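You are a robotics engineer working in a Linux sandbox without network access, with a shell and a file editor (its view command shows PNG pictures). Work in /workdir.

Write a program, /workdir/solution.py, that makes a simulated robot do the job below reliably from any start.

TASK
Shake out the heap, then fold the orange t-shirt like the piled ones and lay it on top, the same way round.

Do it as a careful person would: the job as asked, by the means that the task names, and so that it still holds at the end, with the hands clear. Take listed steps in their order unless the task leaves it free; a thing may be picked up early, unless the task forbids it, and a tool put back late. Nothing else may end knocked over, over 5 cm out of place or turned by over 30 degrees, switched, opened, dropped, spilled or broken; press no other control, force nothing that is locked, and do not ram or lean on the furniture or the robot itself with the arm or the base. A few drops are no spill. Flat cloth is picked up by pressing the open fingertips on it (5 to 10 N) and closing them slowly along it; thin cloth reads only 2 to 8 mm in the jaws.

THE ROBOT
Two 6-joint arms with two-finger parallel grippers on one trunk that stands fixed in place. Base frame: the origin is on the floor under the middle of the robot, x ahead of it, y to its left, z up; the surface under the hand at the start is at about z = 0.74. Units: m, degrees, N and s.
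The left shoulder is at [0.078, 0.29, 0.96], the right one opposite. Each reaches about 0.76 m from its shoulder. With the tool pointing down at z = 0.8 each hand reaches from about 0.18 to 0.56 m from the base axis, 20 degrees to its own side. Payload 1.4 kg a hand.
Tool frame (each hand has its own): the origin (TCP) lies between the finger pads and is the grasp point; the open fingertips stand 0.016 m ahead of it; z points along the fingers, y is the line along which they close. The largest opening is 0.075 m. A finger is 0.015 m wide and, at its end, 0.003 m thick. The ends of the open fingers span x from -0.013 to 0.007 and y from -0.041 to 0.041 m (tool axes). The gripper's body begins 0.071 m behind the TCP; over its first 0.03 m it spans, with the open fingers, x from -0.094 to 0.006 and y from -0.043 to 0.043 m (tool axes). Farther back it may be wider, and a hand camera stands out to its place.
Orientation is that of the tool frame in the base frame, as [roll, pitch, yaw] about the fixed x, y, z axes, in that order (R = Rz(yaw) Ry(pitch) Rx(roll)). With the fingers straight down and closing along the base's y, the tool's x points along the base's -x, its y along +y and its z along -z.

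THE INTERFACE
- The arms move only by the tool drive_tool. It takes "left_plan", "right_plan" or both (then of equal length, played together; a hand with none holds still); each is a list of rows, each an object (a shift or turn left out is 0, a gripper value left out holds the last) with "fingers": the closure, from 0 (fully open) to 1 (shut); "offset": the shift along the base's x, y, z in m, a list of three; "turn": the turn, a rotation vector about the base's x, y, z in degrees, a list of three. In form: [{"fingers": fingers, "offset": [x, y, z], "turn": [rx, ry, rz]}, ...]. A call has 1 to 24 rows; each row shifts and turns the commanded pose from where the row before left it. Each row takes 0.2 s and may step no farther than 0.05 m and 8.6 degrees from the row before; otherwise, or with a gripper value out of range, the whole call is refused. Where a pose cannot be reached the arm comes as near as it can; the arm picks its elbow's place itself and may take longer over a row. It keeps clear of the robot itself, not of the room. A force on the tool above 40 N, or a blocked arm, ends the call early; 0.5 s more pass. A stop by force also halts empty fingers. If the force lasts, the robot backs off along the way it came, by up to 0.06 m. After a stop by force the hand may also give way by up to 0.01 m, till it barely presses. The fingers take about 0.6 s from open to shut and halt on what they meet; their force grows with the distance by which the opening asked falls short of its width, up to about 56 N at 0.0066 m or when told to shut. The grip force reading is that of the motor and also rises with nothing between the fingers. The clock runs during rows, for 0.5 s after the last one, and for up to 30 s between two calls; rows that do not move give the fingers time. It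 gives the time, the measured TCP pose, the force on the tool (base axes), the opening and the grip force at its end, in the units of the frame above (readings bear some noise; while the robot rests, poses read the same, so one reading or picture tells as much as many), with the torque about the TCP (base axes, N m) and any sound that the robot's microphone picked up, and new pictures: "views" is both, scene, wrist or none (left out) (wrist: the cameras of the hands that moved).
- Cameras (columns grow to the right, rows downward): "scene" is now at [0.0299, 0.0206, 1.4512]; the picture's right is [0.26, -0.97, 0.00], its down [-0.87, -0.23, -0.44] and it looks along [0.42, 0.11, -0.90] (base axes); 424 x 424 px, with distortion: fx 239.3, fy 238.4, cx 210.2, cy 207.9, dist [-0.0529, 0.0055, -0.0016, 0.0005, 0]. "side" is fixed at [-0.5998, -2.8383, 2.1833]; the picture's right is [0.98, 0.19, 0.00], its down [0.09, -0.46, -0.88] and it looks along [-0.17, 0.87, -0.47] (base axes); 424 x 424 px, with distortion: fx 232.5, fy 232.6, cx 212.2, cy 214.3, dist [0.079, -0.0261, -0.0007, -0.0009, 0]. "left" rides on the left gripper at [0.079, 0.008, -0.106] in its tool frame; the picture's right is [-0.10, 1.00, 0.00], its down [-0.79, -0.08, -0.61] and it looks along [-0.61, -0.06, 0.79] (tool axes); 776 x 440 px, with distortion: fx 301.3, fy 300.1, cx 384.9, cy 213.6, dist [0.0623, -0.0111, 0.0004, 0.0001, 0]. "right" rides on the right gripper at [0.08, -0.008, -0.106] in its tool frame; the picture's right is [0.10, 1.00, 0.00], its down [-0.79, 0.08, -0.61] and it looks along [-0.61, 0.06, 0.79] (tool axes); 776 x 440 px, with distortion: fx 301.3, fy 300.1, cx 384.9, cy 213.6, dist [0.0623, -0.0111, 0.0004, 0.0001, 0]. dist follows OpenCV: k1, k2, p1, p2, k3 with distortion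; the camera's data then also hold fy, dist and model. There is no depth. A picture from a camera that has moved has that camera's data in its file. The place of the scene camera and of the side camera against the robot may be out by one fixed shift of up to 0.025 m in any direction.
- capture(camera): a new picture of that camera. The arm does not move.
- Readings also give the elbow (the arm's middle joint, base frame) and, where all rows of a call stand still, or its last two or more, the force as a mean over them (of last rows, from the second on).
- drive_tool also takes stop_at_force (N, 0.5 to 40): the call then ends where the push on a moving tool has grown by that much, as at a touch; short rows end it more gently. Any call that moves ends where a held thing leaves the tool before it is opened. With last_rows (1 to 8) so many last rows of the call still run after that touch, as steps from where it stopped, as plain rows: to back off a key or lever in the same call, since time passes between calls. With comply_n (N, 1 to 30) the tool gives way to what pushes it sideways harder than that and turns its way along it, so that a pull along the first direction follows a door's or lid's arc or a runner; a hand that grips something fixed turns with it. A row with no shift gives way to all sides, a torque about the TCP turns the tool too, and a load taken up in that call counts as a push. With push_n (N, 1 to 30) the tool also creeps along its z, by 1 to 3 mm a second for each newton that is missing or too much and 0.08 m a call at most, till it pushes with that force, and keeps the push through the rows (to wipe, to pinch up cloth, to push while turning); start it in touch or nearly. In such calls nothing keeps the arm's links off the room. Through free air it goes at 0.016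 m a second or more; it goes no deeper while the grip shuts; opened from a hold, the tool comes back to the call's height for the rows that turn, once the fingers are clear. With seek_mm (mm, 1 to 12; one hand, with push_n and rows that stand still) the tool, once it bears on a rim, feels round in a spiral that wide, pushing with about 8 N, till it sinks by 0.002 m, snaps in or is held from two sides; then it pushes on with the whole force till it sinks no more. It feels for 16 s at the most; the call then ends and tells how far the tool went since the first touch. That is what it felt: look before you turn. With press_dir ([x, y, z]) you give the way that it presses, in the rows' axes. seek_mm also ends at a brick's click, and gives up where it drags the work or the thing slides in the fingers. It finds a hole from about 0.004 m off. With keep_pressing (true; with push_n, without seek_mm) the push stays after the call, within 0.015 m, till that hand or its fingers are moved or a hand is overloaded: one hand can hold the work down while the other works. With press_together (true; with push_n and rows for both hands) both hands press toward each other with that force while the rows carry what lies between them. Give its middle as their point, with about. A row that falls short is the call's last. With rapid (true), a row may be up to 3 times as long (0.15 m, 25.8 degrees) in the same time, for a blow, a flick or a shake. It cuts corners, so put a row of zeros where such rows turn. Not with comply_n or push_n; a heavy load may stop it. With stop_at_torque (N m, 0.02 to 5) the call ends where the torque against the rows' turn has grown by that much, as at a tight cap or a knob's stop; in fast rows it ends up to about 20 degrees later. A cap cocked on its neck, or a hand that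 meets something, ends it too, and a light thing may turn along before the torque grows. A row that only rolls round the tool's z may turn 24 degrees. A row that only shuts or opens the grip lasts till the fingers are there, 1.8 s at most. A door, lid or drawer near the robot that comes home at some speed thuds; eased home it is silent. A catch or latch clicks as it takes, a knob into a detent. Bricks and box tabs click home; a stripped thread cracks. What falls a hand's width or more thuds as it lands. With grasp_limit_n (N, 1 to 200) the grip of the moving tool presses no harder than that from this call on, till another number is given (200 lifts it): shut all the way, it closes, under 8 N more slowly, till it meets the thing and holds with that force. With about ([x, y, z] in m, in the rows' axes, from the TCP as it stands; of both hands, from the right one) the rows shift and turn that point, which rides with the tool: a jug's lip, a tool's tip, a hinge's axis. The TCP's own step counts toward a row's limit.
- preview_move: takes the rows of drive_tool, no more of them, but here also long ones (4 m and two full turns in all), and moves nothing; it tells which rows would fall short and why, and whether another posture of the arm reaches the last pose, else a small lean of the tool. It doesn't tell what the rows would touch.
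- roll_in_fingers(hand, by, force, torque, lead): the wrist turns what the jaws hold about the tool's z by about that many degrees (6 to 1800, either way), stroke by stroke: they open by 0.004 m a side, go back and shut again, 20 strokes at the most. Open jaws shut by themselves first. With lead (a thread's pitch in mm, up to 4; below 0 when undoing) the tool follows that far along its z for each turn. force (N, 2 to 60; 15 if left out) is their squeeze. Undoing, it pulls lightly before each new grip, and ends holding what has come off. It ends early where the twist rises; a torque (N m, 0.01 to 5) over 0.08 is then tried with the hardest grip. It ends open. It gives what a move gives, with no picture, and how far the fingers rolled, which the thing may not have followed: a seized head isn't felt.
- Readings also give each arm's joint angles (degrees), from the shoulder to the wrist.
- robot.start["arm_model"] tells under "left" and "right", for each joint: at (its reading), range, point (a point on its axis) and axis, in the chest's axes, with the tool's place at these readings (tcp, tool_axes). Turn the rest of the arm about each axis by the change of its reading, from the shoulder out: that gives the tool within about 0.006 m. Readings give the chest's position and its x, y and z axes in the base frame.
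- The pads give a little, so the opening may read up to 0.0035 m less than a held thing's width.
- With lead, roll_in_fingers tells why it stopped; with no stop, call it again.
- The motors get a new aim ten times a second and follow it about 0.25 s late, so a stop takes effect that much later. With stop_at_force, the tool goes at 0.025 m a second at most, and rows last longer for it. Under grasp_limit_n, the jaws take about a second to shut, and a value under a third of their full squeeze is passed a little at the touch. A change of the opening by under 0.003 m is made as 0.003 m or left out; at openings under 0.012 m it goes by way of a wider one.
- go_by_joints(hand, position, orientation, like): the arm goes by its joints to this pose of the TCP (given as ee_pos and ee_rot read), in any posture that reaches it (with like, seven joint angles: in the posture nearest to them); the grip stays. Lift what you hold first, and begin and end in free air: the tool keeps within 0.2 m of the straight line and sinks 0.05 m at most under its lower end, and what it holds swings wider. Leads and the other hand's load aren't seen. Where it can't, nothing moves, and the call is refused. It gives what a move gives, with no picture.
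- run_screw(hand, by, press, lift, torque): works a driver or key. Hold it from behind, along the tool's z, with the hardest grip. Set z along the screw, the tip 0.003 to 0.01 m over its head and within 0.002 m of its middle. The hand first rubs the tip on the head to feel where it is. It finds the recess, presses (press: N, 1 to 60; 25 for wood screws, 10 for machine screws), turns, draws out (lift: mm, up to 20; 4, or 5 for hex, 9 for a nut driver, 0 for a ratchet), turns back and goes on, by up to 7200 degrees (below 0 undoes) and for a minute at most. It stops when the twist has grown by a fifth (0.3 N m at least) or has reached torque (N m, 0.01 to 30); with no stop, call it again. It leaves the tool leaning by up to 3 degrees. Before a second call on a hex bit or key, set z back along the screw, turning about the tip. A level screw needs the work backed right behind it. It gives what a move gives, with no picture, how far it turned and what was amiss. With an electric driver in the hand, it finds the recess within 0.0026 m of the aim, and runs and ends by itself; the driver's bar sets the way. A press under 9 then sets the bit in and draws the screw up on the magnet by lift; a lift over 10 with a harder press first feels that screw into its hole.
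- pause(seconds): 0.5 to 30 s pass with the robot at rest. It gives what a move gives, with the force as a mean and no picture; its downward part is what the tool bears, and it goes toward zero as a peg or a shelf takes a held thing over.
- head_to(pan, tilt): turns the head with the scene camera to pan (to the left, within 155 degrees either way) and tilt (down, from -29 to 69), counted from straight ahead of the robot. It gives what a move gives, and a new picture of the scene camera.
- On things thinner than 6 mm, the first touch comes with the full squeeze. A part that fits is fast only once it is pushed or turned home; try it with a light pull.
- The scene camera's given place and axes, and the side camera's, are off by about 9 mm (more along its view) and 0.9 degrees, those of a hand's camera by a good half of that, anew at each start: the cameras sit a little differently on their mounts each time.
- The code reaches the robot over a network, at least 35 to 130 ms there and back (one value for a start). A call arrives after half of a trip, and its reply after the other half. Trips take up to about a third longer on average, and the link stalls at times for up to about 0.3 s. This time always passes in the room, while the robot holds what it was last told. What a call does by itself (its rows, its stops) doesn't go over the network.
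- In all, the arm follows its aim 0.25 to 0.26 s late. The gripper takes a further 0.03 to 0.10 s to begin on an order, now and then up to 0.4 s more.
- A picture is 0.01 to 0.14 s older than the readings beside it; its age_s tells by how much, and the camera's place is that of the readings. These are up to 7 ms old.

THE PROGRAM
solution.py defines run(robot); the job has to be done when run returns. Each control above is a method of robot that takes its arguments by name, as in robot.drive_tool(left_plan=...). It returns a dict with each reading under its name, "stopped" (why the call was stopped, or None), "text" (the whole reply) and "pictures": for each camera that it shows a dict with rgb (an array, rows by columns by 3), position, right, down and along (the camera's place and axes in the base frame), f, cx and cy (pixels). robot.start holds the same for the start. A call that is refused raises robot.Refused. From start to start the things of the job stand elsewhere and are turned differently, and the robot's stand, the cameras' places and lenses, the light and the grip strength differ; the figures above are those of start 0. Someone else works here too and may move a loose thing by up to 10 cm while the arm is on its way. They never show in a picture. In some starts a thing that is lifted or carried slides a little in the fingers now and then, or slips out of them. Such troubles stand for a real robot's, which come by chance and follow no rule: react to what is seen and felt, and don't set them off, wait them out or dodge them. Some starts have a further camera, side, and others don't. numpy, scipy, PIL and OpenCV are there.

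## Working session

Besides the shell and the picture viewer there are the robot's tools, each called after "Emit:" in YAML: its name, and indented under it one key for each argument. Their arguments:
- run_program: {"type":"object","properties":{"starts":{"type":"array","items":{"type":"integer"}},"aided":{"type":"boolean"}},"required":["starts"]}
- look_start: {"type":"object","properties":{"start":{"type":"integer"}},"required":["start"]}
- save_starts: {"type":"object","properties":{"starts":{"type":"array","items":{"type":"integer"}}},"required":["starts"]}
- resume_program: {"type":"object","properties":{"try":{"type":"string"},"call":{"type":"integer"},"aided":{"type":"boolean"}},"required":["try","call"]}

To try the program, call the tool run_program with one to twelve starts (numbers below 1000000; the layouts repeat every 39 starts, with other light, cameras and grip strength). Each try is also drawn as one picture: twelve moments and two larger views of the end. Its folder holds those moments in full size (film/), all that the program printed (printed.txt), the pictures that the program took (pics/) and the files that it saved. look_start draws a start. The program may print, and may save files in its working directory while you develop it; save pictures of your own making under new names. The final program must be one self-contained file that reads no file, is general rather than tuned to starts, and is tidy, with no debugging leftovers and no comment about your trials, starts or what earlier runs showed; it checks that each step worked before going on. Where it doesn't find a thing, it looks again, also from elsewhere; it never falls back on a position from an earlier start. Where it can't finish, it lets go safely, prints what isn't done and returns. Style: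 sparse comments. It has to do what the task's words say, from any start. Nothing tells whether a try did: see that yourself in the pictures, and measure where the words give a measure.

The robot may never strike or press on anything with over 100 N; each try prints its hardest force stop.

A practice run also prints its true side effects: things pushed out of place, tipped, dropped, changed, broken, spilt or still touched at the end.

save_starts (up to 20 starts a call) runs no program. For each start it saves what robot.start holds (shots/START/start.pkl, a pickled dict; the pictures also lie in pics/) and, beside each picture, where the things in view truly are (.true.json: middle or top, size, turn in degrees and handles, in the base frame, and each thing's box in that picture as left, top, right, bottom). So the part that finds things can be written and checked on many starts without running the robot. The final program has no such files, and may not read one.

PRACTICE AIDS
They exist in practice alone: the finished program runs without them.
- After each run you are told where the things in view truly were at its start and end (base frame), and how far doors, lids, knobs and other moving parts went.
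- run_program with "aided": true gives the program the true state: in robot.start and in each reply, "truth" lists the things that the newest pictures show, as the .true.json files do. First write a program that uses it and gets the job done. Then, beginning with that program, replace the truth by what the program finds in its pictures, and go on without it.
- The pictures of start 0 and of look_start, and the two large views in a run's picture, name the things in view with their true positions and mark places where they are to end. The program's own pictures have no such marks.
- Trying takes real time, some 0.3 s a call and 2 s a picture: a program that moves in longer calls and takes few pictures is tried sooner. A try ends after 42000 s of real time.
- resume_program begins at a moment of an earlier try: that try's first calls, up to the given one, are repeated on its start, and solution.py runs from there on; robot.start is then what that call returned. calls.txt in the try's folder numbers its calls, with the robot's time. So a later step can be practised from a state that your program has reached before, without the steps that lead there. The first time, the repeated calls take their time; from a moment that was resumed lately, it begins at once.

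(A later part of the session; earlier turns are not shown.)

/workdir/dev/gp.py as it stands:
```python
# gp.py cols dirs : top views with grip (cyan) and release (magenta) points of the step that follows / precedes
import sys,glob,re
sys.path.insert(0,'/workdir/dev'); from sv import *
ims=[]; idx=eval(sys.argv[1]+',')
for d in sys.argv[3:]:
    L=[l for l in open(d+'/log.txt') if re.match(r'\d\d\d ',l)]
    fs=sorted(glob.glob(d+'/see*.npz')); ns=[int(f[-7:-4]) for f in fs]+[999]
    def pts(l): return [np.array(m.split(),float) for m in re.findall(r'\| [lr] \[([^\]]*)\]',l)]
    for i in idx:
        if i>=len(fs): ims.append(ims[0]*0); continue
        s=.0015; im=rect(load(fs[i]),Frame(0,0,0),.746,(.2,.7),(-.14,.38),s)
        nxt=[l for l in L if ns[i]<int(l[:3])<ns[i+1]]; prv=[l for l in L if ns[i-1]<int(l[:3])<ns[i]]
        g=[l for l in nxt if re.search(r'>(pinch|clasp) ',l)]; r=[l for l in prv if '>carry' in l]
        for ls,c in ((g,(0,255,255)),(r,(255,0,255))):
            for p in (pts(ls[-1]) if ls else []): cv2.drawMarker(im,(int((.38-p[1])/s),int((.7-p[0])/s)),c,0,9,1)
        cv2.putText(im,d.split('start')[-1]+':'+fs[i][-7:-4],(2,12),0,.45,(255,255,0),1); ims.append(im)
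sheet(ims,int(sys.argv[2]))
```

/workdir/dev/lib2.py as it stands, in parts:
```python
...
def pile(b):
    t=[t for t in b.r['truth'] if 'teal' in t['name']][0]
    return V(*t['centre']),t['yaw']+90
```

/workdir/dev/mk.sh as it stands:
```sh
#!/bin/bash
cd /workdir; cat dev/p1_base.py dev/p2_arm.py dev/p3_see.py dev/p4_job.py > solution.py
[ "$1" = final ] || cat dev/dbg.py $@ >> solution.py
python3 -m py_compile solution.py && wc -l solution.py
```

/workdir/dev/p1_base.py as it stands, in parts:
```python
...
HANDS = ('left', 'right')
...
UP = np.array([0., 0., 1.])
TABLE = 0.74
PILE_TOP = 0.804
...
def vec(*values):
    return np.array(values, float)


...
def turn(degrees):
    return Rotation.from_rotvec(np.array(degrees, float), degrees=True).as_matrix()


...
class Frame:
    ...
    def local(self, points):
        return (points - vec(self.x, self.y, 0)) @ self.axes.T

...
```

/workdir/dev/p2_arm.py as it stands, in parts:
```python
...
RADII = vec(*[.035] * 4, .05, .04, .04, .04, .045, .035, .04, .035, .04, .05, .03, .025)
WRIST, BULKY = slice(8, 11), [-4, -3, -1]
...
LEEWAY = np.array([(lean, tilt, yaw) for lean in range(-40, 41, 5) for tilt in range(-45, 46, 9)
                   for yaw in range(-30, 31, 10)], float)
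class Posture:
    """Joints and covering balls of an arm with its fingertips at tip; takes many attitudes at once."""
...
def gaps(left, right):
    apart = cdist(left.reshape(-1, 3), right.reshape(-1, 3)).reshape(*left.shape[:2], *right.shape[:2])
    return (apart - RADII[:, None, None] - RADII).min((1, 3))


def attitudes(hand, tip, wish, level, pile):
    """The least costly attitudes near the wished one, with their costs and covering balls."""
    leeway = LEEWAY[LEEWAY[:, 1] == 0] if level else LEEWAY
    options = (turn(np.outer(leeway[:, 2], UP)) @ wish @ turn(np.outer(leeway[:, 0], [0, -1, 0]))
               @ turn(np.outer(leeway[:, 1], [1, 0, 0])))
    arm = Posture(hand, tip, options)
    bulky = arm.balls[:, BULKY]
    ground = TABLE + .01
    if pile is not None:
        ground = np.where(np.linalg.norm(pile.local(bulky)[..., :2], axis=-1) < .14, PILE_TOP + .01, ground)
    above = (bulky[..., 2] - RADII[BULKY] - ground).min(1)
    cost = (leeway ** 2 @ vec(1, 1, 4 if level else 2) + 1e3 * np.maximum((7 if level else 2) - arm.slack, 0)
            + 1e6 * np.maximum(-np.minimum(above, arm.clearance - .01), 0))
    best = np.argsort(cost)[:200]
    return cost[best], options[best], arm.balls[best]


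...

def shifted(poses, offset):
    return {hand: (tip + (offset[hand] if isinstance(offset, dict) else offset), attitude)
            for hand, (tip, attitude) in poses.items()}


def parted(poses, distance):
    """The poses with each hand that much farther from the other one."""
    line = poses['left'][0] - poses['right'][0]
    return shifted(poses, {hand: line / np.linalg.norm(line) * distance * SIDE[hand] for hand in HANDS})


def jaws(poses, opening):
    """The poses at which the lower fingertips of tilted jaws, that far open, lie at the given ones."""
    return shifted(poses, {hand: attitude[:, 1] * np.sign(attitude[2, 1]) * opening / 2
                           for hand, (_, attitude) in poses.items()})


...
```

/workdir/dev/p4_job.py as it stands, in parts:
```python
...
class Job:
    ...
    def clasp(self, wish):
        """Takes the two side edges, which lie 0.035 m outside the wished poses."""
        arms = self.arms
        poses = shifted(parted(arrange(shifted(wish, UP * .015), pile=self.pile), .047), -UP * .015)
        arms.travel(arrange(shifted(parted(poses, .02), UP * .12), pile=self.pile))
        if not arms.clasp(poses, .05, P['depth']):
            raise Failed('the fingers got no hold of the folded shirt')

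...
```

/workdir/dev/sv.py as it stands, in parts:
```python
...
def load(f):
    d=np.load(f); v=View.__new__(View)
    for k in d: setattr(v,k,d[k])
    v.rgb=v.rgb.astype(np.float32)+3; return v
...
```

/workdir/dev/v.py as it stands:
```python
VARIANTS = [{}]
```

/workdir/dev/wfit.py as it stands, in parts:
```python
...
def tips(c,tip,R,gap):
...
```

```bash
cd /workdir; python3 - <<'E'
s=open('dev/p2_arm.py').read()
old=s[s.index("def attitudes("):s.index("def shifted(")]
new='''def attitudes(hand, tips, wish, level, pile):
    """The least costly attitudes near the wished one at all tips: costs, attitudes and balls at the first tip."""
    leeway = LEEWAY[LEEWAY[:, 1] == 0] if level else LEEWAY
    options = (turn(np.outer(leeway[:, 2], UP)) @ wish @ turn(np.outer(leeway[:, 0], [0, -1, 0]))
               @ turn(np.outer(leeway[:, 1], [1, 0, 0])))
    cost = leeway ** 2 @ vec(1, 1, 4 if level else 2)
    for tip in tips[::-1]:
        arm = Posture(hand, tip, options)
        bulky = arm.balls[:, BULKY]
        ground = TABLE + .01
        if pile is not None:
            ground = np.where(np.linalg.norm(pile.local(bulky)[..., :2], axis=-1) < .14, PILE_TOP + .01, ground)
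        above = (bulky[..., 2] - RADII[BULKY] - ground).min(1)
        cost = (cost + 1e3 * np.maximum((7 if level else 2) - arm.slack, 0)
                + 1e6 * np.maximum(-np.minimum(above, arm.clearance - .01), 0))
    best = np.argsort(cost)[:200]
    return cost[best], options[best], arm.balls[best]


def arrange(wish, *others, level=False, pile=None):
    """Keeps the fingertips where wished and turns the hands so that the arms get there, and to the other poses."""
    options = [attitudes(hand, [poses[hand][0] for poses in (wish, *others)], wish[hand][1], level, pile)
               for hand in wish]
    total = options[0][0]
    if len(wish) == 2:
        total = total[:, None] + options[1][0] + 2e5 * np.maximum(.036 - gaps(options[0][2], options[1][2]), 0)
    picks = np.unravel_index(total.argmin(), total.shape)
    return {hand: (wish[hand][0], option[1][i]) for hand, option, i in zip(wish, options, picks)}


'''
s=s.replace(old,new)
open('dev/p2_arm.py','w').write(s)
s=open('dev/p4_job.py').read()
s=s.replace("""        poses = shifted(parted(arrange(shifted(wish, UP * .015), pile=self.pile), .047), -UP * .015)
""","""        outer = parted(wish, .047)
        fitted = arrange(jaws(shifted(parted(wish, .012), UP * .005), .02), jaws(outer, .05),
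                         jaws(shifted(outer, UP * .03), .05), pile=self.pile)
        poses = {hand: (outer[hand][0], fitted[hand][1]) for hand in HANDS}
""")
open('dev/p4_job.py','w').write(s)
E
grep -n compromise dev/p[1-4]_[bajs]*.py dev/dbg.py; dev/mk.sh dev/v.py; time python3 dev/dry.py 1 2 8 12 13 15
```

```text
850 solution.py
1 t 124 {'fold_over:738>clasp': {'trunkr': -2}, 'stack:756>unclasp': {'slackl': -9}}
2 t 122 {'fold_over:738>clasp': {'trunkr': -2}}
8 t 124 {'fold_side:718>take': {'gap': 17}}
12 t 124 {'shake_out:694>take': {'trunkr': 0}, 'shake_out:700>carry': {'trunkr': 4}}
13 t 125 {'shake_out:694>take': {'trunkr': -32}, 'shake_out:700>carry': {'trunkr': -23}, 'fold_over:738>clasp': {'trunkr': -2}}
15 t 123 {'shake_out:694>take': {'trunkl': -5}, 'shake_out:700>carry': {'trunkl': 3}, 'fold_over:738>clasp': {'trunkr': -2}}
real	0m41.211s
user	0m35.986s
sys	0m5.069s
```

Emit:
run_program:
  starts: [1,2,3,6,7,9,10,11]
  aided: true

```text
start 1: the program ran to its end; ended at 153 s after 64 calls; force stops 0; side effects: none; picture: runs/027_start1/film.png
truly, at the start (base frame, m): orange baby t-shirt middle [0.498, 0.038, 0.742], its own corners (two of the hem, then the upper outer ends) [[0.31, 0.165, 0.742], [0.321, -0.104, 0.744], [0.594, -0.167, 0.743], [0.576, 0.251, 0.743]], the middle of its top edge [0.658, 0.045, 0.742], 100% lying open; folded teal t-shirt middle [0.431, -0.394, 0.794], turned -63.0 degrees; folded blue t-shirt middle [0.433, -0.39, 0.774], turned -63.0 degrees; folded cream t-shirt middle [0.432, -0.393, 0.754], turned -64.0 degrees; clothes tray middle [0.432, -0.393, 0.746], turned -63.0 degrees
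truly, at the end (base frame, m): orange baby t-shirt middle [0.447, -0.356, 0.816], its own corners (two of the hem, then the upper outer ends) [[0.509, -0.297, 0.758], [0.532, -0.407, 0.812], [0.444, -0.405, 0.816], [0.364, -0.36, 0.806]], the middle of its top edge [0.495, -0.306, 0.787], 24% lying open; folded teal t-shirt middle [0.431, -0.394, 0.794], turned -63.0 degrees; folded blue t-shirt middle [0.433, -0.39, 0.774], turned -63.0 degrees; folded cream t-shirt middle [0.432, -0.393, 0.754], turned -64.0 degrees; clothes tray middle [0.432, -0.393, 0.746], turned -63.0 degrees
 box (0.457 0.073 5.8) 0.340 x 0.150
!! 43 fold_over>clasp>clasp ["right hand out of reach, approached as far as the arm can: row 5 (row 5: the arm would meet the robot's body; short by 0.003 m and 0.0 degrees)"]
 box (0.456 0.073 6.0) 0.339 x 0.150
END c [32. 27.] top 0.861 neck [97. 49.]

start 2: the program ran to its end; ended at 153 s after 62 calls; force stops 0; side effects: none; picture: runs/027_start2/film.png
truly, at the start (base frame, m): orange baby t-shirt middle [0.505, 0.198, 0.742], its own corners (two of the hem, then the upper outer ends) [[0.307, 0.31, 0.742], [0.341, 0.043, 0.744], [0.617, 0.002, 0.743], [0.566, 0.417, 0.743]], the middle of its top edge [0.664, 0.218, 0.742], 100% lying open; folded teal t-shirt middle [0.42, -0.262, 0.794], turned -70.0 degrees; folded blue t-shirt middle [0.422, -0.254, 0.774], turned -70.0 degrees; folded cream t-shirt middle [0.421, -0.258, 0.754], turned -71.0 degrees; clothes tray middle [0.42, -0.261, 0.746], turned -71.0 degrees
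truly, at the end (base frame, m): orange baby t-shirt middle [0.444, -0.208, 0.805], its own corners (two of the hem, then the upper outer ends) [[0.454, -0.167, 0.817], [0.575, -0.182, 0.752], [0.501, -0.335, 0.772], [0.397, -0.138, 0.793]], the middle of its top edge [0.473, -0.173, 0.816], 33% lying open; folded teal t-shirt middle [0.42, -0.262, 0.794], turned -70.0 degrees
 box (0.473 0.071 11.9) 0.324 x 0.173
 box (0.582 0.095 9.1) 0.174 x 0.191
END c [41. 43.] top 0.848 neck [80. 66.]

start 3: the program ran to its end; ended at 44 s after 20 calls; force stops 1, the hardest at 40 N; side effects: none; picture: runs/027_start3/film.png
truly, at the start (base frame, m): orange baby t-shirt middle [0.411, 0.136, 0.742], its own corners (two of the hem, then the upper outer ends) [[0.251, 0.295, 0.742], [0.212, 0.029, 0.744], [0.468, -0.084, 0.743], [0.528, 0.33, 0.743]], the middle of its top edge [0.571, 0.112, 0.742], 100% lying open; folded teal t-shirt middle [0.327, -0.293, 0.794], turned -93.0 degrees; folded blue t-shirt middle [0.33, -0.294, 0.774], turned -92.0 degrees; folded cream t-shirt middle [0.327, -0.298, 0.754], turned -93.0 degrees; clothes tray middle [0.328, -0.293, 0.746], turned -93.0 degrees
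truly, at the end (base frame, m): orange baby t-shirt middle [0.433, 0.108, 0.748], its own corners (two of the hem, then the upper outer ends) [[0.585, 0.251, 0.748], [0.551, 0.032, 0.771], [0.345, -0.016, 0.743], [0.306, 0.26, 0.743]], the middle of its top edge [0.296, 0.069, 0.742], 75% lying open; folded teal t-shirt middle [0.327, -0.293, 0.794], turned -93.0 degrees; folded blue t-shirt middle [0.33, -0.294, 0.774], turned -92.0 degrees; folded cream t-shirt middle [0.327, -0.298, 0.754], turned -93.0 degrees; clothes tray middle [0.328, -0.293, 0.746], turned -93.0 degrees
!! 7 shake_out>take>pinch>press ['stopped in row 6 (left hand): the force on the tool passed its limit at 40 N (the readings are from after the stop); the commanded pose is now the measured on
FAILED a sleeve is hidden

start 6: the program crashed; ended at 153 s after 67 calls; force stops 1, the hardest at 46 N; side effects: none; picture: runs/027_start6/film.png
truly, at the start (base frame, m): orange baby t-shirt middle [0.439, 0.16, 0.742], its own corners (two of the hem, then the upper outer ends) [[0.285, 0.325, 0.742], [0.236, 0.06, 0.744], [0.488, -0.062, 0.743], [0.563, 0.349, 0.743]], the middle of its top edge [0.598, 0.131, 0.742], 100% lying open; folded teal t-shirt middle [0.344, -0.264, 0.794], turned -90.0 degrees; folded blue t-shirt middle [0.348, -0.263, 0.774], turned -90.0 degrees; folded cream t-shirt middle [0.344, -0.267, 0.754], turned -91.0 degrees; clothes tray middle [0.345, -0.263, 0.746], turned -90.0 degrees
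truly, at the end (base frame, m): orange baby t-shirt middle [0.355, -0.263, 0.82], its own corners (two of the hem, then the upper outer ends) [[0.463, -0.236, 0.788], [0.394, -0.274, 0.82], [0.39, -0.289, 0.828], [0.363, -0.206, 0.815]], the middle of its top edge [0.429, -0.216, 0.812], 30% lying open; folded teal t-shirt middle [0.344, -0.264, 0.794], turned -90.0 degrees; folded blue t-shirt middle [0.348, -0.263, 0.774], turned -90.0 degrees; folded cream t-shirt middle [0.344, -0.267, 0.754], turned -91.0 degrees; clothes tray middle [0.345, -0.263, 0.746], turned -90.0 degrees
 box (0.447 0.079 10.0) 0.341 x 0.146
!! 45 fold_over>clasp>clasp ['stopped in row 7 (right hand): the force on the tool passed its limit at 46 N (the readings are from after the stop); the commanded pose is now the measured o
 box (0.539 0.102 7.0) 0.162 x 0.171
!! 66 _run_code>closeup>travel ["right hand out of reach, approached as far as the arm can: row 3 (row 3: the arm would meet the robot's body; short by 0.008 m and 2.0 degrees)"]
!! 67 _run_code>closeup>travel ["right hand out of reach, approached as far as the arm can: row 1 (row 1: the arm would meet the robot's body; short by 0.016 m and 5.0 degrees)"]
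Traceback (most recent call last):
  File "solution.py", line 849, in run
    closeup(spy)
    ~~~~~~~^^^^^
  File "solution.py", line 839, in closeup
    job.arms.travel(arrange({'right': (p(-.12, 0, .87), facing(p.angle, 25))}), views='wrist')
    ~~~~~~~~~~~~~~~^^^^^^^^^^^^^^^^^^^^^^^^^^^^^^^^^^^^^^^^^^^^^^^^^^^^^^^^^^^^^^^^^^^^^^^^^^^
  File "solution.py", line 261, in travel
    raise Failed('the hands could not get to their place')
<run_path>.Failed: the hands could not get to their place

start 7: the program ran to its end; ended at 162 s after 69 calls; force stops 1, the hardest at 57 N; side effects: none; picture: runs/027_start7/film.png
truly, at the start (base frame, m): orange baby t-shirt middle [0.445, 0.087, 0.742], its own corners (two of the hem, then the upper outer ends) [[0.227, 0.146, 0.742], [0.325, -0.104, 0.744], [0.603, -0.075, 0.743], [0.45, 0.314, 0.743]], the middle of its top edge [0.595, 0.147, 0.742], 100% lying open; folded teal t-shirt middle [0.385, -0.342, 0.794], turned -74.0 degrees; folded blue t-shirt middle [0.389, -0.335, 0.774], turned -74.0 degrees; folded cream t-shirt middle [0.387, -0.338, 0.754], turned -75.0 degrees; clothes tray middle [0.386, -0.341, 0.746], turned -74.0 degrees
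truly, at the end (base frame, m): orange baby t-shirt middle [0.402, -0.346, 0.817], its own corners (two of the hem, then the upper outer ends) [[0.5, -0.315, 0.782], [0.485, -0.379, 0.815], [0.448, -0.371, 0.824], [0.373, -0.252, 0.806]], the middle of its top edge [0.465, -0.317, 0.812], 32% lying open; folded teal t-shirt middle [0.385, -0.342, 0.794], turned -74.0 degrees; folded blue t-shirt middle [0.389, -0.335, 0.774], turned -74.0 degrees; folded cream t-shirt middle [0.387, -0.339, 0.754], turned -75.0 degrees; clothes tray middle [0.386, -0.341, 0.746], turned -74.0 degrees
 box (0.422 0.071 7.2) 0.332 x 0.158
!! 47 fold_over>clasp>clasp ['stopped in row 7 (right hand): the force on the tool passed its limit at 57 N (the readings are from after the stop); the commanded pose is now the measured o
 box (0.507 0.098 11.2) 0.172 x 0.199
END c [15. -9.] top 0.846 neck [84.  2.]

start 9: the program ran to its end; ended at 106 s after 47 calls; force stops 1, the hardest at 49 N; side effects: none; picture: runs/027_start9/film.png
truly, at the start (base frame, m): orange baby t-shirt middle [0.414, 0.087, 0.742], its own corners (two of the hem, then the upper outer ends) [[0.194, 0.138, 0.742], [0.301, -0.109, 0.744], [0.578, -0.07, 0.743], [0.412, 0.313, 0.743]], the middle of its top edge [0.562, 0.151, 0.742], 100% lying open; folded teal t-shirt middle [0.389, -0.307, 0.794], turned -104.0 degrees; folded blue t-shirt middle [0.391, -0.315, 0.774], turned -103.0 degrees; folded cream t-shirt middle [0.388, -0.317, 0.754], turned -105.0 degrees; clothes tray middle [0.39, -0.306, 0.746], turned -104.0 degrees
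truly, at the end (base frame, m): orange baby t-shirt middle [0.427, 0.053, 0.749], its own corners (two of the hem, then the upper outer ends) [[0.601, 0.1, 0.747], [0.563, 0.069, 0.754], [0.328, -0.012, 0.774], [0.345, 0.078, 0.758]], the middle of its top edge [0.269, 0.067, 0.742], 50% lying open; folded blue t-shirt middle [0.391, -0.315, 0.774], turned -103.0 degrees; folded cream t-shirt middle [0.388, -0.317, 0.754], turned -105.0 degrees; clothes tray middle [0.39, -0.306, 0.746], turned -104.0 degrees; folded teal t-shirt middle [0.389, -0.307, 0.794], turned -104.0 degrees; cake tray middle [0.495, -0.325, 0.576], turned -90.0 degrees; small cog tray middle [0.495, 0.32, 0.476], turned 90.0 degrees; birch play board middle [0.495, 0.02, 0.374], turned 90.0 degrees
!! 22 fold_side>take>let_go ["right hand out of reach, approached as far as the arm can: row 1 (row 1: the arm can't take that pose from this posture; short by 0.0 m and 5.0 degrees)"]
!! 23 fold_side>take>let_go ["right hand out of reach, approached as far as the arm can: row 2 (row 2: the arm would meet the robot's body; short by 0.016 m and 0.0 degrees)"]
 box (0.433 0.055 11.2) 0.342 x 0.145
!! 47 fold_over>clasp>clasp>press ['stopped in row 5 (right hand): the force on the tool passed its limit at 49 N (the readings are from after the stop); the commanded pose is now the measured o
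FAILED the fingers got no hold of the folded shirt

start 10: the program ran to its end; ended at 39 s after 16 calls; force stops 0; side effects: none; picture: runs/027_start10/film.png
truly, at the start (base frame, m): orange baby t-shirt middle [0.402, 0.195, 0.742], its own corners (two of the hem, then the upper outer ends) [[0.199, 0.295, 0.742], [0.248, 0.03, 0.744], [0.526, 0.005, 0.743], [0.451, 0.416, 0.743]], the middle of its top edge [0.561, 0.224, 0.742], 100% lying open; folded teal t-shirt middle [0.368, -0.249, 0.794], turned -89.0 degrees; folded blue t-shirt middle [0.373, -0.247, 0.774], turned -89.0 degrees; folded cream t-shirt middle [0.369, -0.251, 0.754], turned -90.0 degrees; clothes tray middle [0.369, -0.248, 0.746], turned -89.0 degrees
truly, at the end (base frame, m): orange baby t-shirt middle [0.43, 0.13, 0.747], its own corners (two of the hem, then the upper outer ends) [[0.543, 0.256, 0.763], [0.605, 0.027, 0.755], [0.352, -0.055, 0.745], [0.329, 0.283, 0.744]], the middle of its top edge [0.268, 0.111, 0.752], 84% lying open; folded teal t-shirt middle [0.368, -0.249, 0.794], turned -89.0 degrees; folded blue t-shirt middle [0.373, -0.247, 0.774], turned -89.0 degrees; folded cream t-shirt middle [0.369, -0.251, 0.754], turned -90.0 degrees
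FAILED a sleeve is hidden

start 11: the program ran to its end; ended at 152 s after 65 calls; force stops 1, the hardest at 40 N; side effects: none; picture: runs/027_start11/film.png
truly, at the start (base frame, m): orange baby t-shirt middle [0.477, 0.036, 0.742], its own corners (two of the hem, then the upper outer ends) [[0.341, 0.217, 0.742], [0.265, -0.041, 0.744], [0.502, -0.189, 0.743], [0.621, 0.212, 0.743]], the middle of its top edge [0.632, -0.01, 0.742], 100% lying open; folded teal t-shirt middle [0.493, -0.383, 0.794], turned -81.0 degrees; folded blue t-shirt middle [0.497, -0.376, 0.774], turned -80.0 degrees; folded cream t-shirt middle [0.495, -0.379, 0.754], turned -81.0 degrees; clothes tray middle [0.494, -0.382, 0.746], turned -81.0 degrees
truly, at the end (base frame, m): orange baby t-shirt middle [0.502, -0.369, 0.821], its own corners (two of the hem, then the upper outer ends) [[0.566, -0.288, 0.801], [0.578, -0.426, 0.823], [0.534, -0.429, 0.813], [0.493, -0.351, 0.812]], the middle of its top edge [0.573, -0.339, 0.809], 28% lying open; folded teal t-shirt middle [0.493, -0.383, 0.794], turned -81.0 degrees; folded blue t-shirt middle [0.497, -0.376, 0.774], turned -80.0 degrees; folded cream t-shirt middle [0.495, -0.379, 0.754], turned -81.0 degrees; clothes tray middle [0.494, -0.382, 0.746], turned -81.0 degrees
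 box (0.446 0.081 4.9) 0.331 x 0.159
!! 43 fold_over>clasp>clasp ['stopped in row 7 (right hand): the force on the tool passed its limit at 40 N (the readings are from after the stop); the commanded pose is now the measured o
 box (0.540 0.093 2.5) 0.170 x 0.172
END c [11. 12.] top 0.844 neck [86. 31.]
```

```bash
cd /workdir; python3 dev/gp.py 2,3,4,5 4 runs/027_start{1,2,6,7}; cp m.png m1.png;  python3 dev/gp.py 2,3,4,5 4 runs/027_start{3,9,10,11}
```

```text
(no output)
```

View /workdir/m1.png

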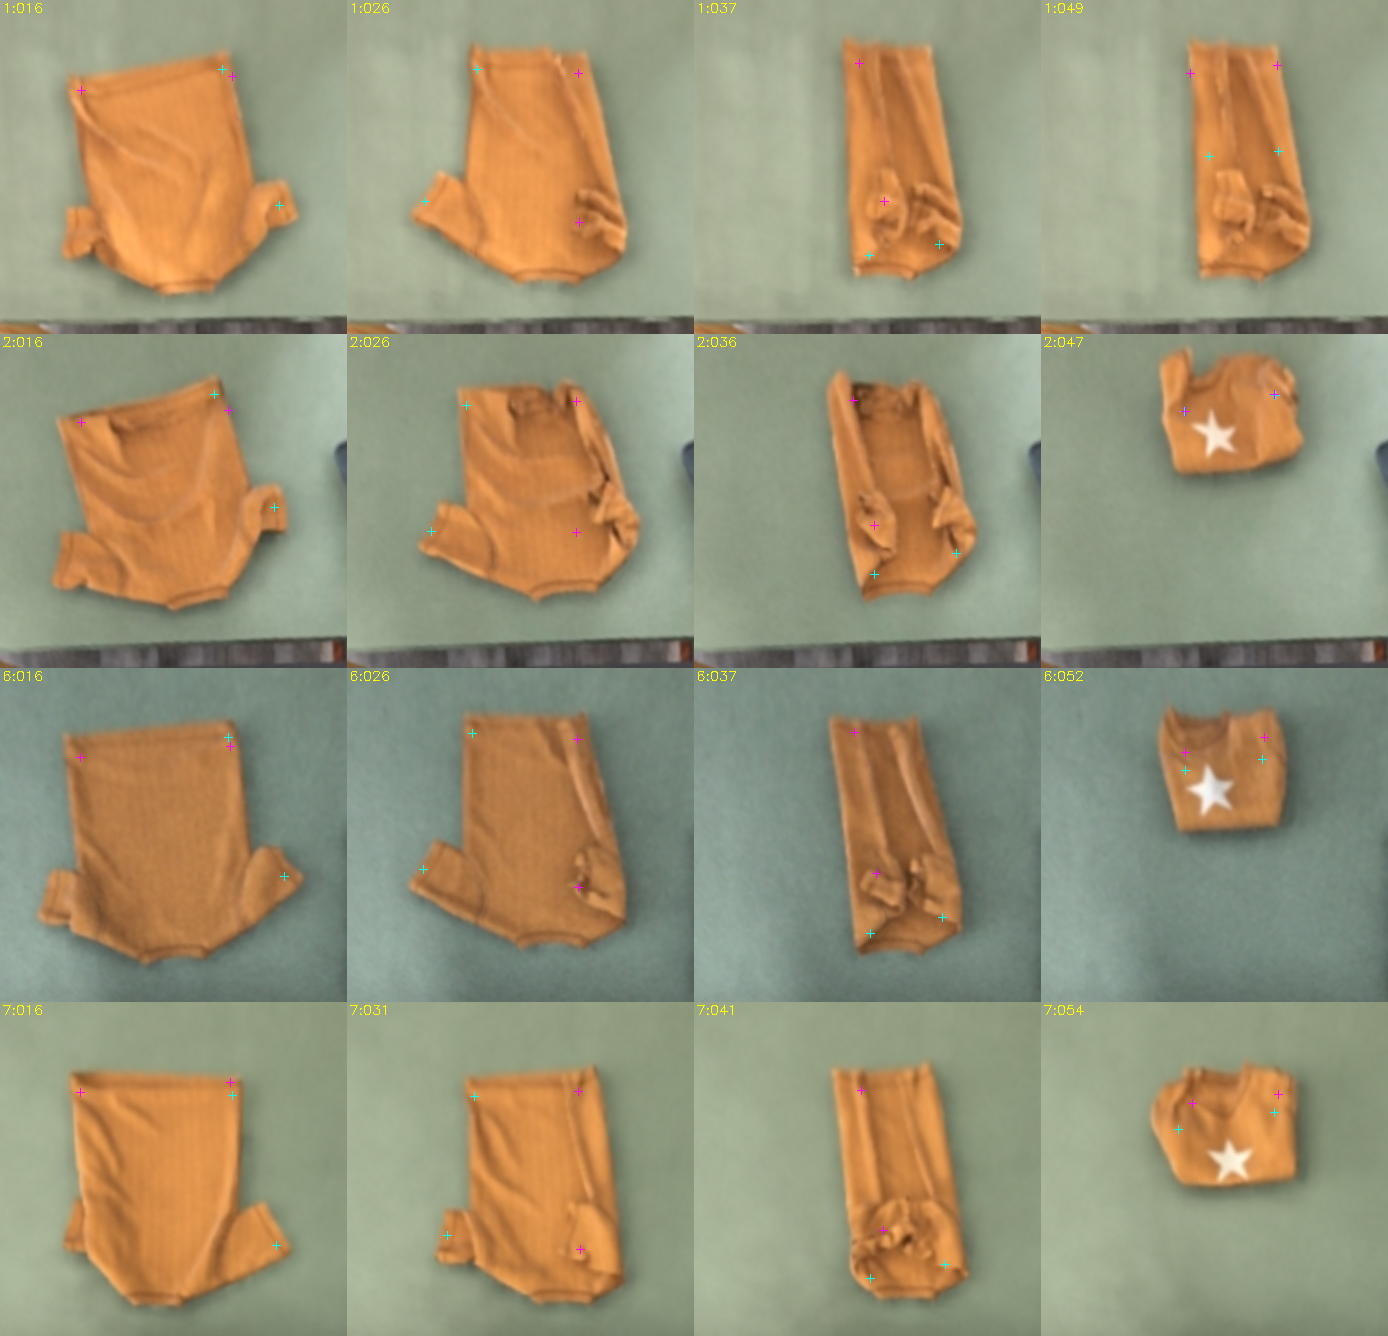

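View /workdir/m.png

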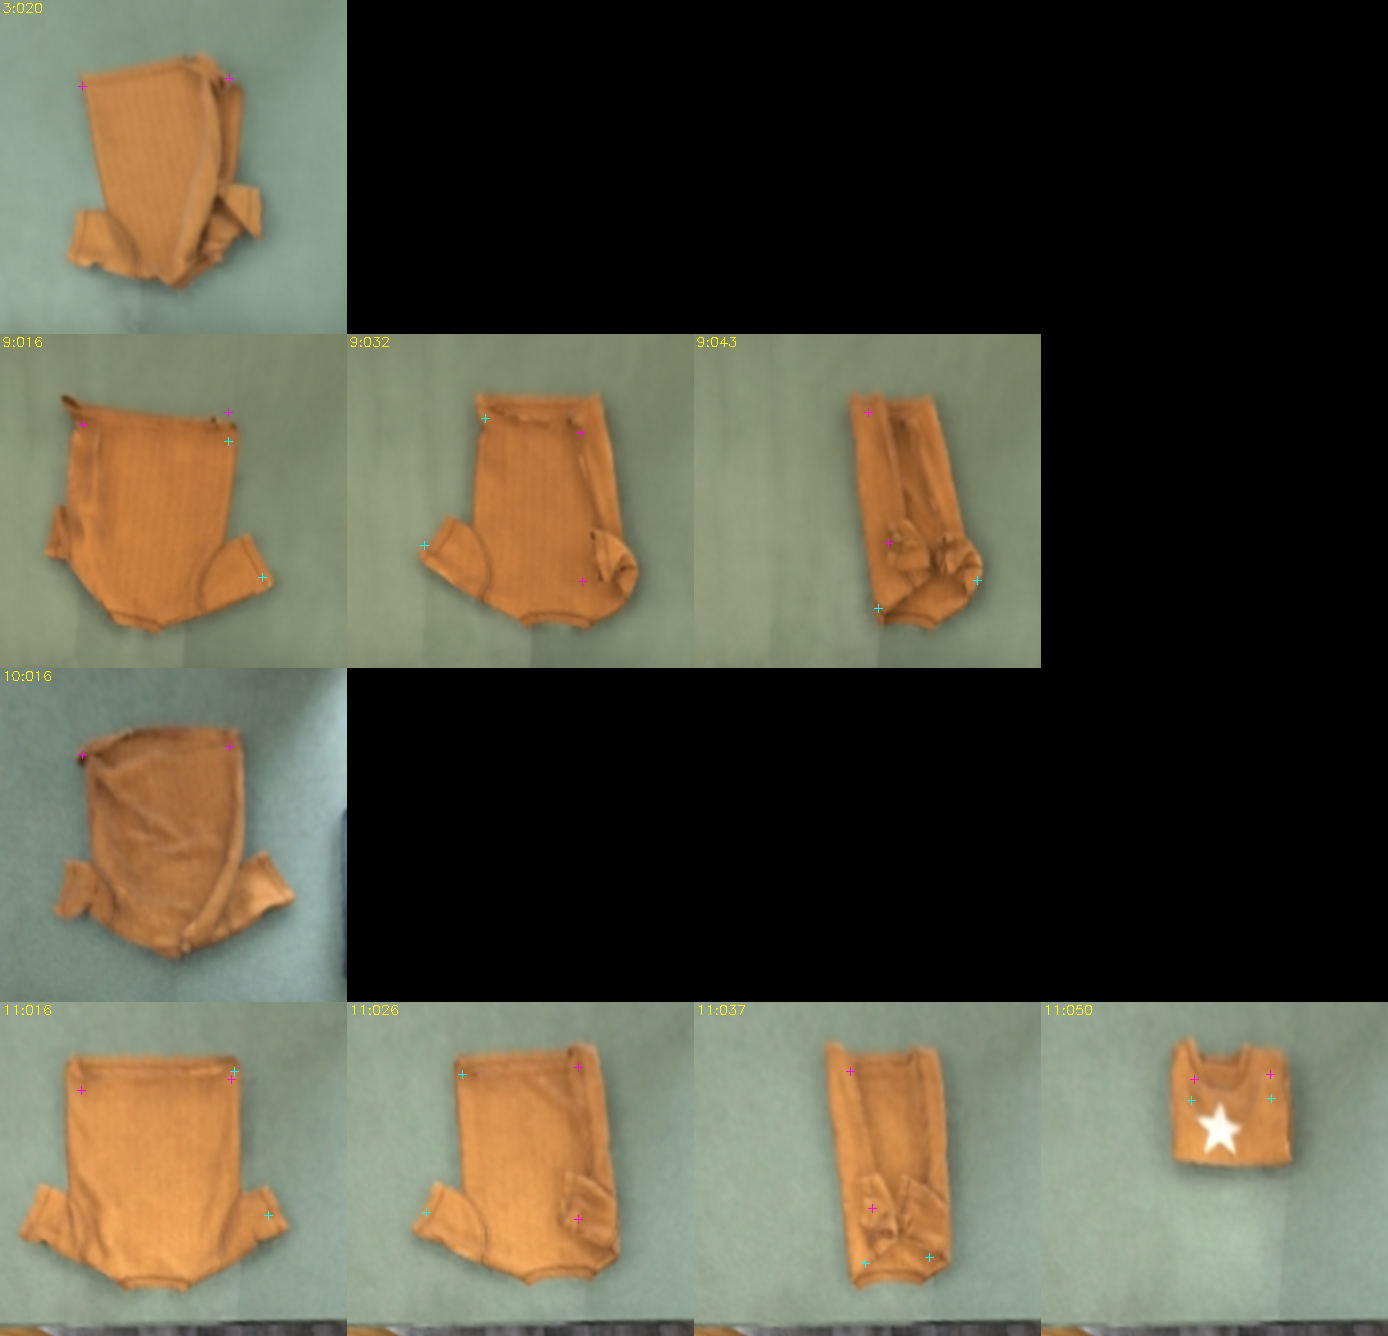

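```bash
cd /workdir; sed -n '/def shake_out/,$p' dev/p4_old.py | cut -c1-170; echo ------------; sed -n '/def shake_out/,$p' dev/p4_hang.py | cut -c1-170
```

```text
    def shake_out(self, shirt):
        """Lifts the shirt by its hem, shakes it and draws it out flat on the table."""
        grip = shirt.moved(HEM + P['hem_in'])
        place = Frame(.3, max(.16, self.pile.y + .46), P['lay_angle'])
        held = self.take(opposed(grip, FLOOR), opening=P['hem_open'])
        self.carry(shifted(held, UP * .08 + shirt.axes[0] * .01), opposed(grip.moved(.15), 1, 25),
                   opposed(place.moved(.35), 1.14, 45, 10), speed=.2)
        high = arrange(opposed(place.moved(.35), 1.16, 45, 10))
        low = shifted(high, -UP * .045)
        self.arms.play([high, low] * 3 + [low] * 2, rapid=True)
        self.carry(*[opposed(place.moved(along), TABLE + height, pitch, 10) for along, height, pitch in (
            (.41, .35, 55), (.38, .3, 50), (.31, .24, 45), (.22, .16, 40), (.12, .07, 25),
            (P['hem_in'], .016, P['hem_end']))], speed=.15)
        self.arms.let_go()
        return place.moved(-HEM)

    def halve(self, shirt, pile):
        """Lifts the shirt at its waist and lays it down doubled, the chest on top."""
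        grip = shirt.moved(P['waist'])
        place = Frame(.425, max(.03, pile.y + .29), -65)
        held = self.take(opposed(grip, FLOOR))
        self.carry(shifted(held, UP * .08), opposed(grip, .96),
                   *[opposed(grip.toward(place.moved(.13), share), .955, 10 * share, 25 * share)
                     for share in (.25, .5, .75, 1)], rest=1)
        self.carry(*[opposed(place.moved(along), z, pitch, 25) for along, z, pitch in (
            (.1, .89, 10), (0, .865, 15), (-.06, .81, 25), (-.09, .757, 30))], speed=.13)
        self.arms.let_go()
        return place.moved(-.04)

    def push_tray(self, goal):
        """Slides the tray sideways to the goal with the open fingertips of the right hand."""
        arms, pile = self.arms, self.pile
        way = goal(0, 0) - pile(0, 0)
        across = way @ pile.axes[1]
        rim = pile(0, 0) - way * (TRAY_HALF_WIDTH + .007) / abs(across)
        attitude = facing(pile.angle - 90 * np.sign(across), -20)

        def pushed(distance, z):
            return arrange({'right': (rim + way * distance / abs(across) + UP * z, attitude)}, True, pile)

        arms.travel(pushed(-.025, .87), openings=[.075])
        arms.go(pushed(-.025, .775))
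        arms.press(pushed(-.025, FLOOR), force=4)
        z = arms.pose('right')[0][2] + .005
        arms.go(pushed(-.025, z + .02), pushed(-.025, z), speed=.08, rest=1)
        z += z - arms.pose('right')[0][2]
        arms.go(*[pushed(distance, z) for distance in np.linspace(-.02, abs(across) + .005, 4)], speed=.05)
        arms.go(pushed(abs(across) - .02, z + .005), pushed(abs(across) - .04, .9), speed=.15)

    def stack(self, shirt, fold):
        """Lifts the doubled shirt along one side and lays it on the pile so that both sides go under."""
        near, far = fold + P['near'], P['far']
        half = (far - near) / 2
        grip = shirt.moved((near + far) / 2, P['side'])
        place = self.pile.moved((near + far - fold - COLLAR) / 2)
        held = self.take(in_line(grip, FLOOR + .004, half, (35, -25)))
        half += .003
        hanging, over = grip.moved(0, -.1), place.moved(0, .13)
        self.carry(shifted(held, UP * .08 - shirt.axes[1] * .01), in_line(grip.moved(0, -.06), .95, half, (35, -20)),
                   in_line(hanging, 1.07, half, (40, -15), (-10, 10)))
        self.carry(*[in_line(hanging.toward(over, share), 1.09, half, (40 - 15 * share, 35 * share - 15),
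                             (-10 - 50 * share, 10)) for share in (.2, .4, .6, .8, 1)], rest=1)
        self.carry(*laying(place, half)[:3], speed=.13)
        self.carry(*laying(place, half)[3:], speed=.11)
        self.arms.let_go()

    def do(self):
        self.look()
        self.calibrate()
        if P['shake']:
            self.shake_out(self.shirt.spread())
            self.look()
        home, place = self.pile, berth(self.pile)
        self.halve(self.shirt.spread(), place)
        self.look()
        far = np.linalg.norm(place(0, 0) - home(0, 0)) > .01
        if far:
            self.push_tray(place)
            self.look()
        self.stack(*self.shirt.halved()[:2])
        if far:
            self.arms.park()
            self.push_tray(home)
        self.arms.park()


def run(robot):
    Job(robot).do()
------------
    def shake_out(self, shirt):
        """Lifts the shirt by its hem, shakes it and lays it face down with the collar toward the robot."""
        grip, place = shirt.moved(HEM + .028), Frame(.38, max(.02, self.pile.y + .36), 0)
        held = self.take(opposed(grip, FLOOR), opening=.036)
        self.carry(shifted(held, UP * .08 + shirt.axes[0] * .01), opposed(grip.moved(.12), 1, pitch=20),
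                   opposed(place.moved(-.06), 1.13, pitch=30), speed=.2)
        high = arrange(opposed(place.moved(-.06), 1.15, pitch=30))
        low = shifted(high, -UP * .045)
        self.arms.play([high, low] * 3 + [low] * 2, rapid=True)
        self.carry(opposed(place.moved(-.14), 1.1, pitch=30), speed=.12)
        self.carry(*[opposed(place.moved(along), TABLE + height, pitch=pitch) for along, height, pitch in (
            (-.125, .32, 30), (-.05, .25, 25), (.06, .15, 15), (.15, .07, 5), (.2, .016, -15))], speed=.15)
        self.arms.let_go()
        return place

    def fold_side(self, back, side, cuff):
        """Lays one side over the back by its sleeve and its hem."""
        ends = [(vec(.197, side * P['hem_at']), vec(.197, side * P['hem_to'])),
                (cuff, vec(cuff[0], side * (.166 - max(abs(cuff[1]), .175))))]

        def over(hands, share):
            rise, roll = np.sin(np.pi * share), turn(back.axes[0] * side * P['roll'] * share)
            return {hand: (back(*(a + (b - a) * (1 - np.cos(np.pi * share)) / 2),
                                FLOOR + .018 * share + .4 * abs(b - a)[1] * rise), roll @ facing(back.angle, lean))
                    for hand, (a, b), lean in zip(hands, ends, (25, 0))}

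        hands = min((HANDS, HANDS[::-1]), key=lambda order: compromise(over(order, 0), True, self.pile)[1])
        held = self.take(over(hands, 0), opening=.04)
        self.carry(shifted(held, UP * .015), *[over(hands, share) for share in (.25, .5, .75, 1)], speed=.1)
        self.arms.let_go()

    def fold_over(self, back, half):
        """Carries the shoulders over on to the hem."""
        grip, half = back.moved(-P['shoulder']), half - .022
        held = self.take(opposed(grip, FLOOR + .003, half))
        half += .003
        radius = (P['shoulder'] + P['over']) / 2
        self.carry(shifted(held, UP * .02), *[
            opposed(grip.moved(radius * (1 - np.cos(np.pi * share))),
                    FLOOR + .025 * share + .8 * radius * np.sin(np.pi * share), half, P['pitch'] * share)
            for share in (.17, .33, .5, .67, .83, 1)], speed=.12)
        self.arms.let_go()
        return back.moved(.13)

    def stack(self, packet, half):
        """Takes the folded shirt by its two side edges and sets it on the pile."""
        arms, along = self.arms, P['clasp']
        grip, place = packet.moved(along), self.pile.moved(along)
        poses = arrange(flanking(grip, FLOOR, half + .012, P['tilt']), pile=self.pile)
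        arms.travel(arrange(shifted(parted(poses, .02), UP * .12), pile=self.pile))
        if not arms.clasp(poses, .05, P['depth']):
            raise Failed('the fingers got no hold of the folded shirt')
        half += .012 - P['depth']
        self.carry(flanking(grip, .8, half + .004, P['tilt']), flanking(grip, .9, half + .004, 50), speed=.1)
        self.carry(*[flanking(grip.toward(place, share), .9, half + .004, 50) for share in (.25, .5, .75, 1)], speed=.15)
        self.carry(flanking(place, .85, half + .004, 50), flanking(place, PILE_TOP + .008, half + .004, 50), speed=.06)
        arms.unclasp()

    def do(self):
        self.look()
        self.calibrate()
        if P['classic']:
            self.shake_out(self.shirt.spread())
            self.look()
            back = self.shirt.face_down()
            for side in (-1, 1):
                self.fold_side(back, side, self.shirt.cuff(back, side))
                self.look()
            strip, length, half = self.shirt.box(back.angle, TABLE + .015)
            place = self.fold_over(strip.moved(COLLAR - length), min(half, .085))
        else:
            place = self.narrow(self.shirt.spread())
            self.look()
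            strip, length, half = self.shirt.box(place.angle, TABLE + .015)
            place = self.halve(strip.moved(length - COLLAR), half)
        self.look()
        packet, length, half = self.shirt.box(place.angle, TABLE + .025)
        self.stack(packet, half)
        self.arms.park()


def run(robot):
    Job(robot).do()
```

```bash
cd /workdir; for i in 1 2 3 4 5 6 7 8 9 10 11 12 13; do echo "== e$i: $(wc -l < dev/e$i.py) $(grep -m3 '#' dev/e$i.py | cut -c1-140 | tr '\n' '|')"; done; ls runs | sed 's/_start.*//' | uniq -c | tr '\n' ' '; cat dev/ly.py | head -20; python3 dev/ly.py 2>&1 | tail -22
```

```text
== e1: 20 
== e2: 11 
== e3: 22 
== e4: 44 
== e5: 29 
== e6: 24         # first row: 0.12 m back from the target along each arm, then small steps|
== e7: 41 
== e8: 43     # side s: +1 = fold line on the shirt's left|
== e9: 55     # side s: +1 = fold line on the shirt's left|
== e10: 45 
== e11: 51 
== e12: 40 
== e13: 46 
      1 002       1 003       1 004       1 005       4 006       1 007       3 008       3 009       2 010       4 011       4 012       6 013       6 014       7 015       6 016       8 017       6 018       8 019      12 020       6 021       8 022       8 023       8 024       1 025       6 026       8 027 import sys,glob
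sys.path.insert(0,'/workdir/dev'); from sv import *
ims=[]
for d in sys.argv[1:]:
    fs=sorted(glob.glob(d+'/lay*.npz'))
    for f in fs:
        v=load(f); im=rect(v,Frame(0,float(v.y),0),.746,(.22,.64),(-.24,.24),.0021)
        cv2.putText(im,d.split('start')[-1]+':'+f[-5],(2,12),0,.45,(255,255,0),1); ims.append(im)
sheet(ims,len(fs))
Traceback (most recent call last):
  File "/workdir/dev/ly.py", line 9, in <module>
    sheet(ims,len(fs))
                  ^^
NameError: name 'fs' is not defined
```

```bash
cd /workdir; grep -l -i "shoulder" dev/e*.py; sed -n 1,44p dev/e4.py | cut -c1-200; python3 - <<'E'
import sys; sys.argv=['x']; sys.path.insert(0,'/workdir/dev')
import importlib; d=importlib.import_module('dry')
import numpy as np, json
for n in range(20):
    T=json.load(open(f'/workdir/shots/{n}/pics/000_scene.true.json'))['things']; S,p=d.tf(T)
    r=S(.09,-.105); l=S(.09,.105); hl=S(-.205,.11); hr=S(-.205,-.11)
    print(n,'star %.2f %.2f %4.0f'%(S.x,S.y,S.angle),'Rsh %.3f Lsh %.3f'%(np.hypot(r[0]-.06,r[1]+.3),np.hypot(l[0]-.06,l[1]-.3)),'hem x %.3f %.3f'%(hl[0],hr[0]),'pile %.2f %.2f %3.0f'%(p.x,p.y,p.angle))
E
```

```text
dev/e4.py
def V(*a): return np.array(a,float)
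def side(b,ang,P):
    tg={'left':(P(-.124,.02),facing(ang,0,-20)),'right':(P(-.188,.272),facing(ang+62,35))}
    b.go({h:(at(p,.86),R) for h,(p,R) in tg.items()})
    g=b.pinch(tg,views='both')
    def hang(x,z,a,fl,fr):
        d=V(np.cos(np.radians(a)),0,np.sin(np.radians(a)))
        return {'left':(V(x,.19,z)+d*.044,rv([0,-fl,0])@facing(-90,25)),'right':(V(x,-.067,z)+d*.11,rv([0,-fr,0])@facing(-10,0,25))}
    mid={'left':(V(.33,.10,.93),facing(-40,25)),'right':(V(.50,-.07,.98),facing(30,35))}
    b.go({h:(p+UP*.05+unit(ang+90)*.02,R) for h,(p,R) in g.items()},mid,hang(.38,1.07,90,30,42),speed=.2,views='both',tag='lift'); b.truth()
    rows=[]
    for i in range(3): rows+=[hang(.40,1.10,90,30,42),hang(.36,1.06,90,30,42)]
    b.play(rows+[hang(.38,1.07,90,30,42)]*2,views='scene',tag='shake',rapid=True); b.truth()
    b.go(hang(.27,1.06,90,30,42),speed=.15,hold=1,views='scene',tag='back'); b.truth()
    b.go(hang(.33,1.0,80,25,35),hang(.44,.88,70,15,25),speed=.17,views='both',tag='lay1'); b.truth()
    b.go(hang(.56,.76,50,10,25),speed=.15,views='both',tag='lay2'); b.truth()
    b.go(hang(.56,.745,90,5,20),hang(.56,.745,130,0,10),hang(.56,.752,170,0,5),speed=.12,views='both',tag='fold'); b.truth()
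def shoulders(b,ang,P):
    tg={'left':(P(.13,.305),facing(ang-60,30)),'right':(P(-.13,.305),facing(ang+55,42))}
    b.go({h:(at(p,.86),R) for h,(p,R) in tg.items()})
    g=b.pinch(tg,views='both')
    def both(x,z,fwd,lean=30,head=65): return {h:(V(x,.03+SIDE[h]*.133,z),rv([0,-fwd,0])@facing(-head*SIDE[h],lean)) for h in HANDS}
    b.go({h:(p+UP*.05-unit(ang)*.02,R) for h,(p,R) in g.items()},both(.48,.98,15),both(.42,1.10,28),speed=.2,views='both',tag='lift'); b.truth()
    rows=[]
    for i in range(3): rows+=[both(.44,1.13,28),both(.40,1.09,28)]
    b.play(rows+[both(.42,1.10,28)]*2,views='scene',tag='shake',rapid=True); b.truth()
    b.go(both(.62,1.08,42),speed=.2,hold=1,views='scene',tag='out'); b.truth()
    b.go(both(.54,1.0,25),both(.42,.88,5),speed=.17,views='both',tag='lay1'); b.truth()
    b.go(both(.33,.80,-5),both(.28,.76,-10),speed=.15,views='both',tag='lay2'); b.truth()
def hem(b,ang,P):
    tg={h:(P(SIDE[h]*.118,.012),facing(ang-85*SIDE[h],27)) for h in HANDS}
    b.go({h:(at(p,.85),R) for h,(p,R) in tg.items()})
    g=b.pinch(tg,views='both')
    def both(x,z,fwd,lean=27,head=85): return {h:(V(x,.03+SIDE[h]*.128,z),rv([0,-fwd,0])@facing(-head*SIDE[h],lean)) for h in HANDS}
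    b.go({h:(p+UP*.06+unit(ang)*.02,R) for h,(p,R) in g.items()},both(.36,.98,15),both(.30,1.11,30),speed=.2,views='both',tag='lift'); b.truth()
    b.go(both(.25,1.11,30),speed=.15,tag='back'); b.truth()
    b.go(both(.34,1.05,30),both(.48,.92,22),both(.60,.80,22),both(.66,.765,30),speed=.24,views='both',tag='lay2'); b.truth()
def run(robot):
    b=Bot(robot); ang,P=frame(b.truth())
    b.r=robot.head_to(pan=0,tilt=62)
    [side,shoulders,hem][START//39](b,ang,P)
    b.play([{h:(*b.cmd[h],.65) for h in HANDS}],tag='open')
    b.go({h:(b.cmd[h][0]+UP*.07,b.cmd[h][1]) for h in HANDS},speed=.12,tag='up',views='both')
    b.park(); b.truth()
0 star 0.52 0.08    9 Rsh 0.636 Lsh 0.543 hem x 0.301 0.335 pile 0.43 -0.40  -6
1 star 0.53 0.04    2 Rsh 0.617 Lsh 0.580 hem x 0.325 0.334 pile 0.43 -0.39  27
2 star 0.54 0.20    7 Rsh 0.713 Lsh 0.558 hem x 0.325 0.351 pile 0.42 -0.26  20
3 star 0.45 0.13   -8 Rsh 0.558 Lsh 0.499 hem x 0.261 0.229 pile 0.33 -0.29  -3
4 star 0.48 0.16   22 Rsh 0.670 Lsh 0.461 hem x 0.246 0.330 pile 0.42 -0.26  13
5 star 0.46 0.04    1 Rsh 0.544 Lsh 0.509 hem x 0.250 0.255 pile 0.39 -0.36 -22
6 star 0.48 0.15  -10 Rsh 0.589 Lsh 0.527 hem x 0.294 0.255 pile 0.34 -0.26   0
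7 star 0.48 0.10   22 Rsh 0.638 Lsh 0.470 hem x 0.249 0.329 pile 0.39 -0.34  16
8 star 0.52 0.21    7 Rsh 0.696 Lsh 0.534 hem x 0.300 0.326 pile 0.40 -0.20  -6
9 star 0.45 0.10   23 Rsh 0.616 Lsh 0.434 hem x 0.217 0.304 pile 0.39 -0.31 -14
10 star 0.44 0.20   10 Rsh 0.639 Lsh 0.449 hem x 0.218 0.257 pile 0.37 -0.25   1
11 star 0.51 0.03  -17 Rsh 0.547 Lsh 0.603 hem x 0.348 0.285 pile 0.49 -0.38   9
12 star 0.46 0.24  -21 Rsh 0.607 Lsh 0.523 hem x 0.309 0.231 pile 0.37 -0.18 -10
13 star 0.41 0.13   -9 Rsh 0.529 Lsh 0.461 hem x 0.224 0.191 pile 0.32 -0.30  27
14 star 0.50 0.07    2 Rsh 0.598 Lsh 0.544 hem x 0.294 0.303 pile 0.37 -0.41  26
15 star 0.43 0.09   -2 Rsh 0.533 Lsh 0.473 hem x 0.226 0.218 pile 0.38 -0.28 -21
16 star 0.46 0.19   -4 Rsh 0.612 Lsh 0.493 hem x 0.259 0.243 pile 0.36 -0.21 -15
17 star 0.46 0.03    3 Rsh 0.548 Lsh 0.513 hem x 0.252 0.263 pile 0.32 -0.38  18
18 star 0.44 0.17    3 Rsh 0.597 Lsh 0.462 hem x 0.226 0.238 pile 0.40 -0.28   9
19 star 0.46 0.13    8 Rsh 0.604 Lsh 0.474 hem x 0.238 0.270 pile 0.41 -0.33 -12
```

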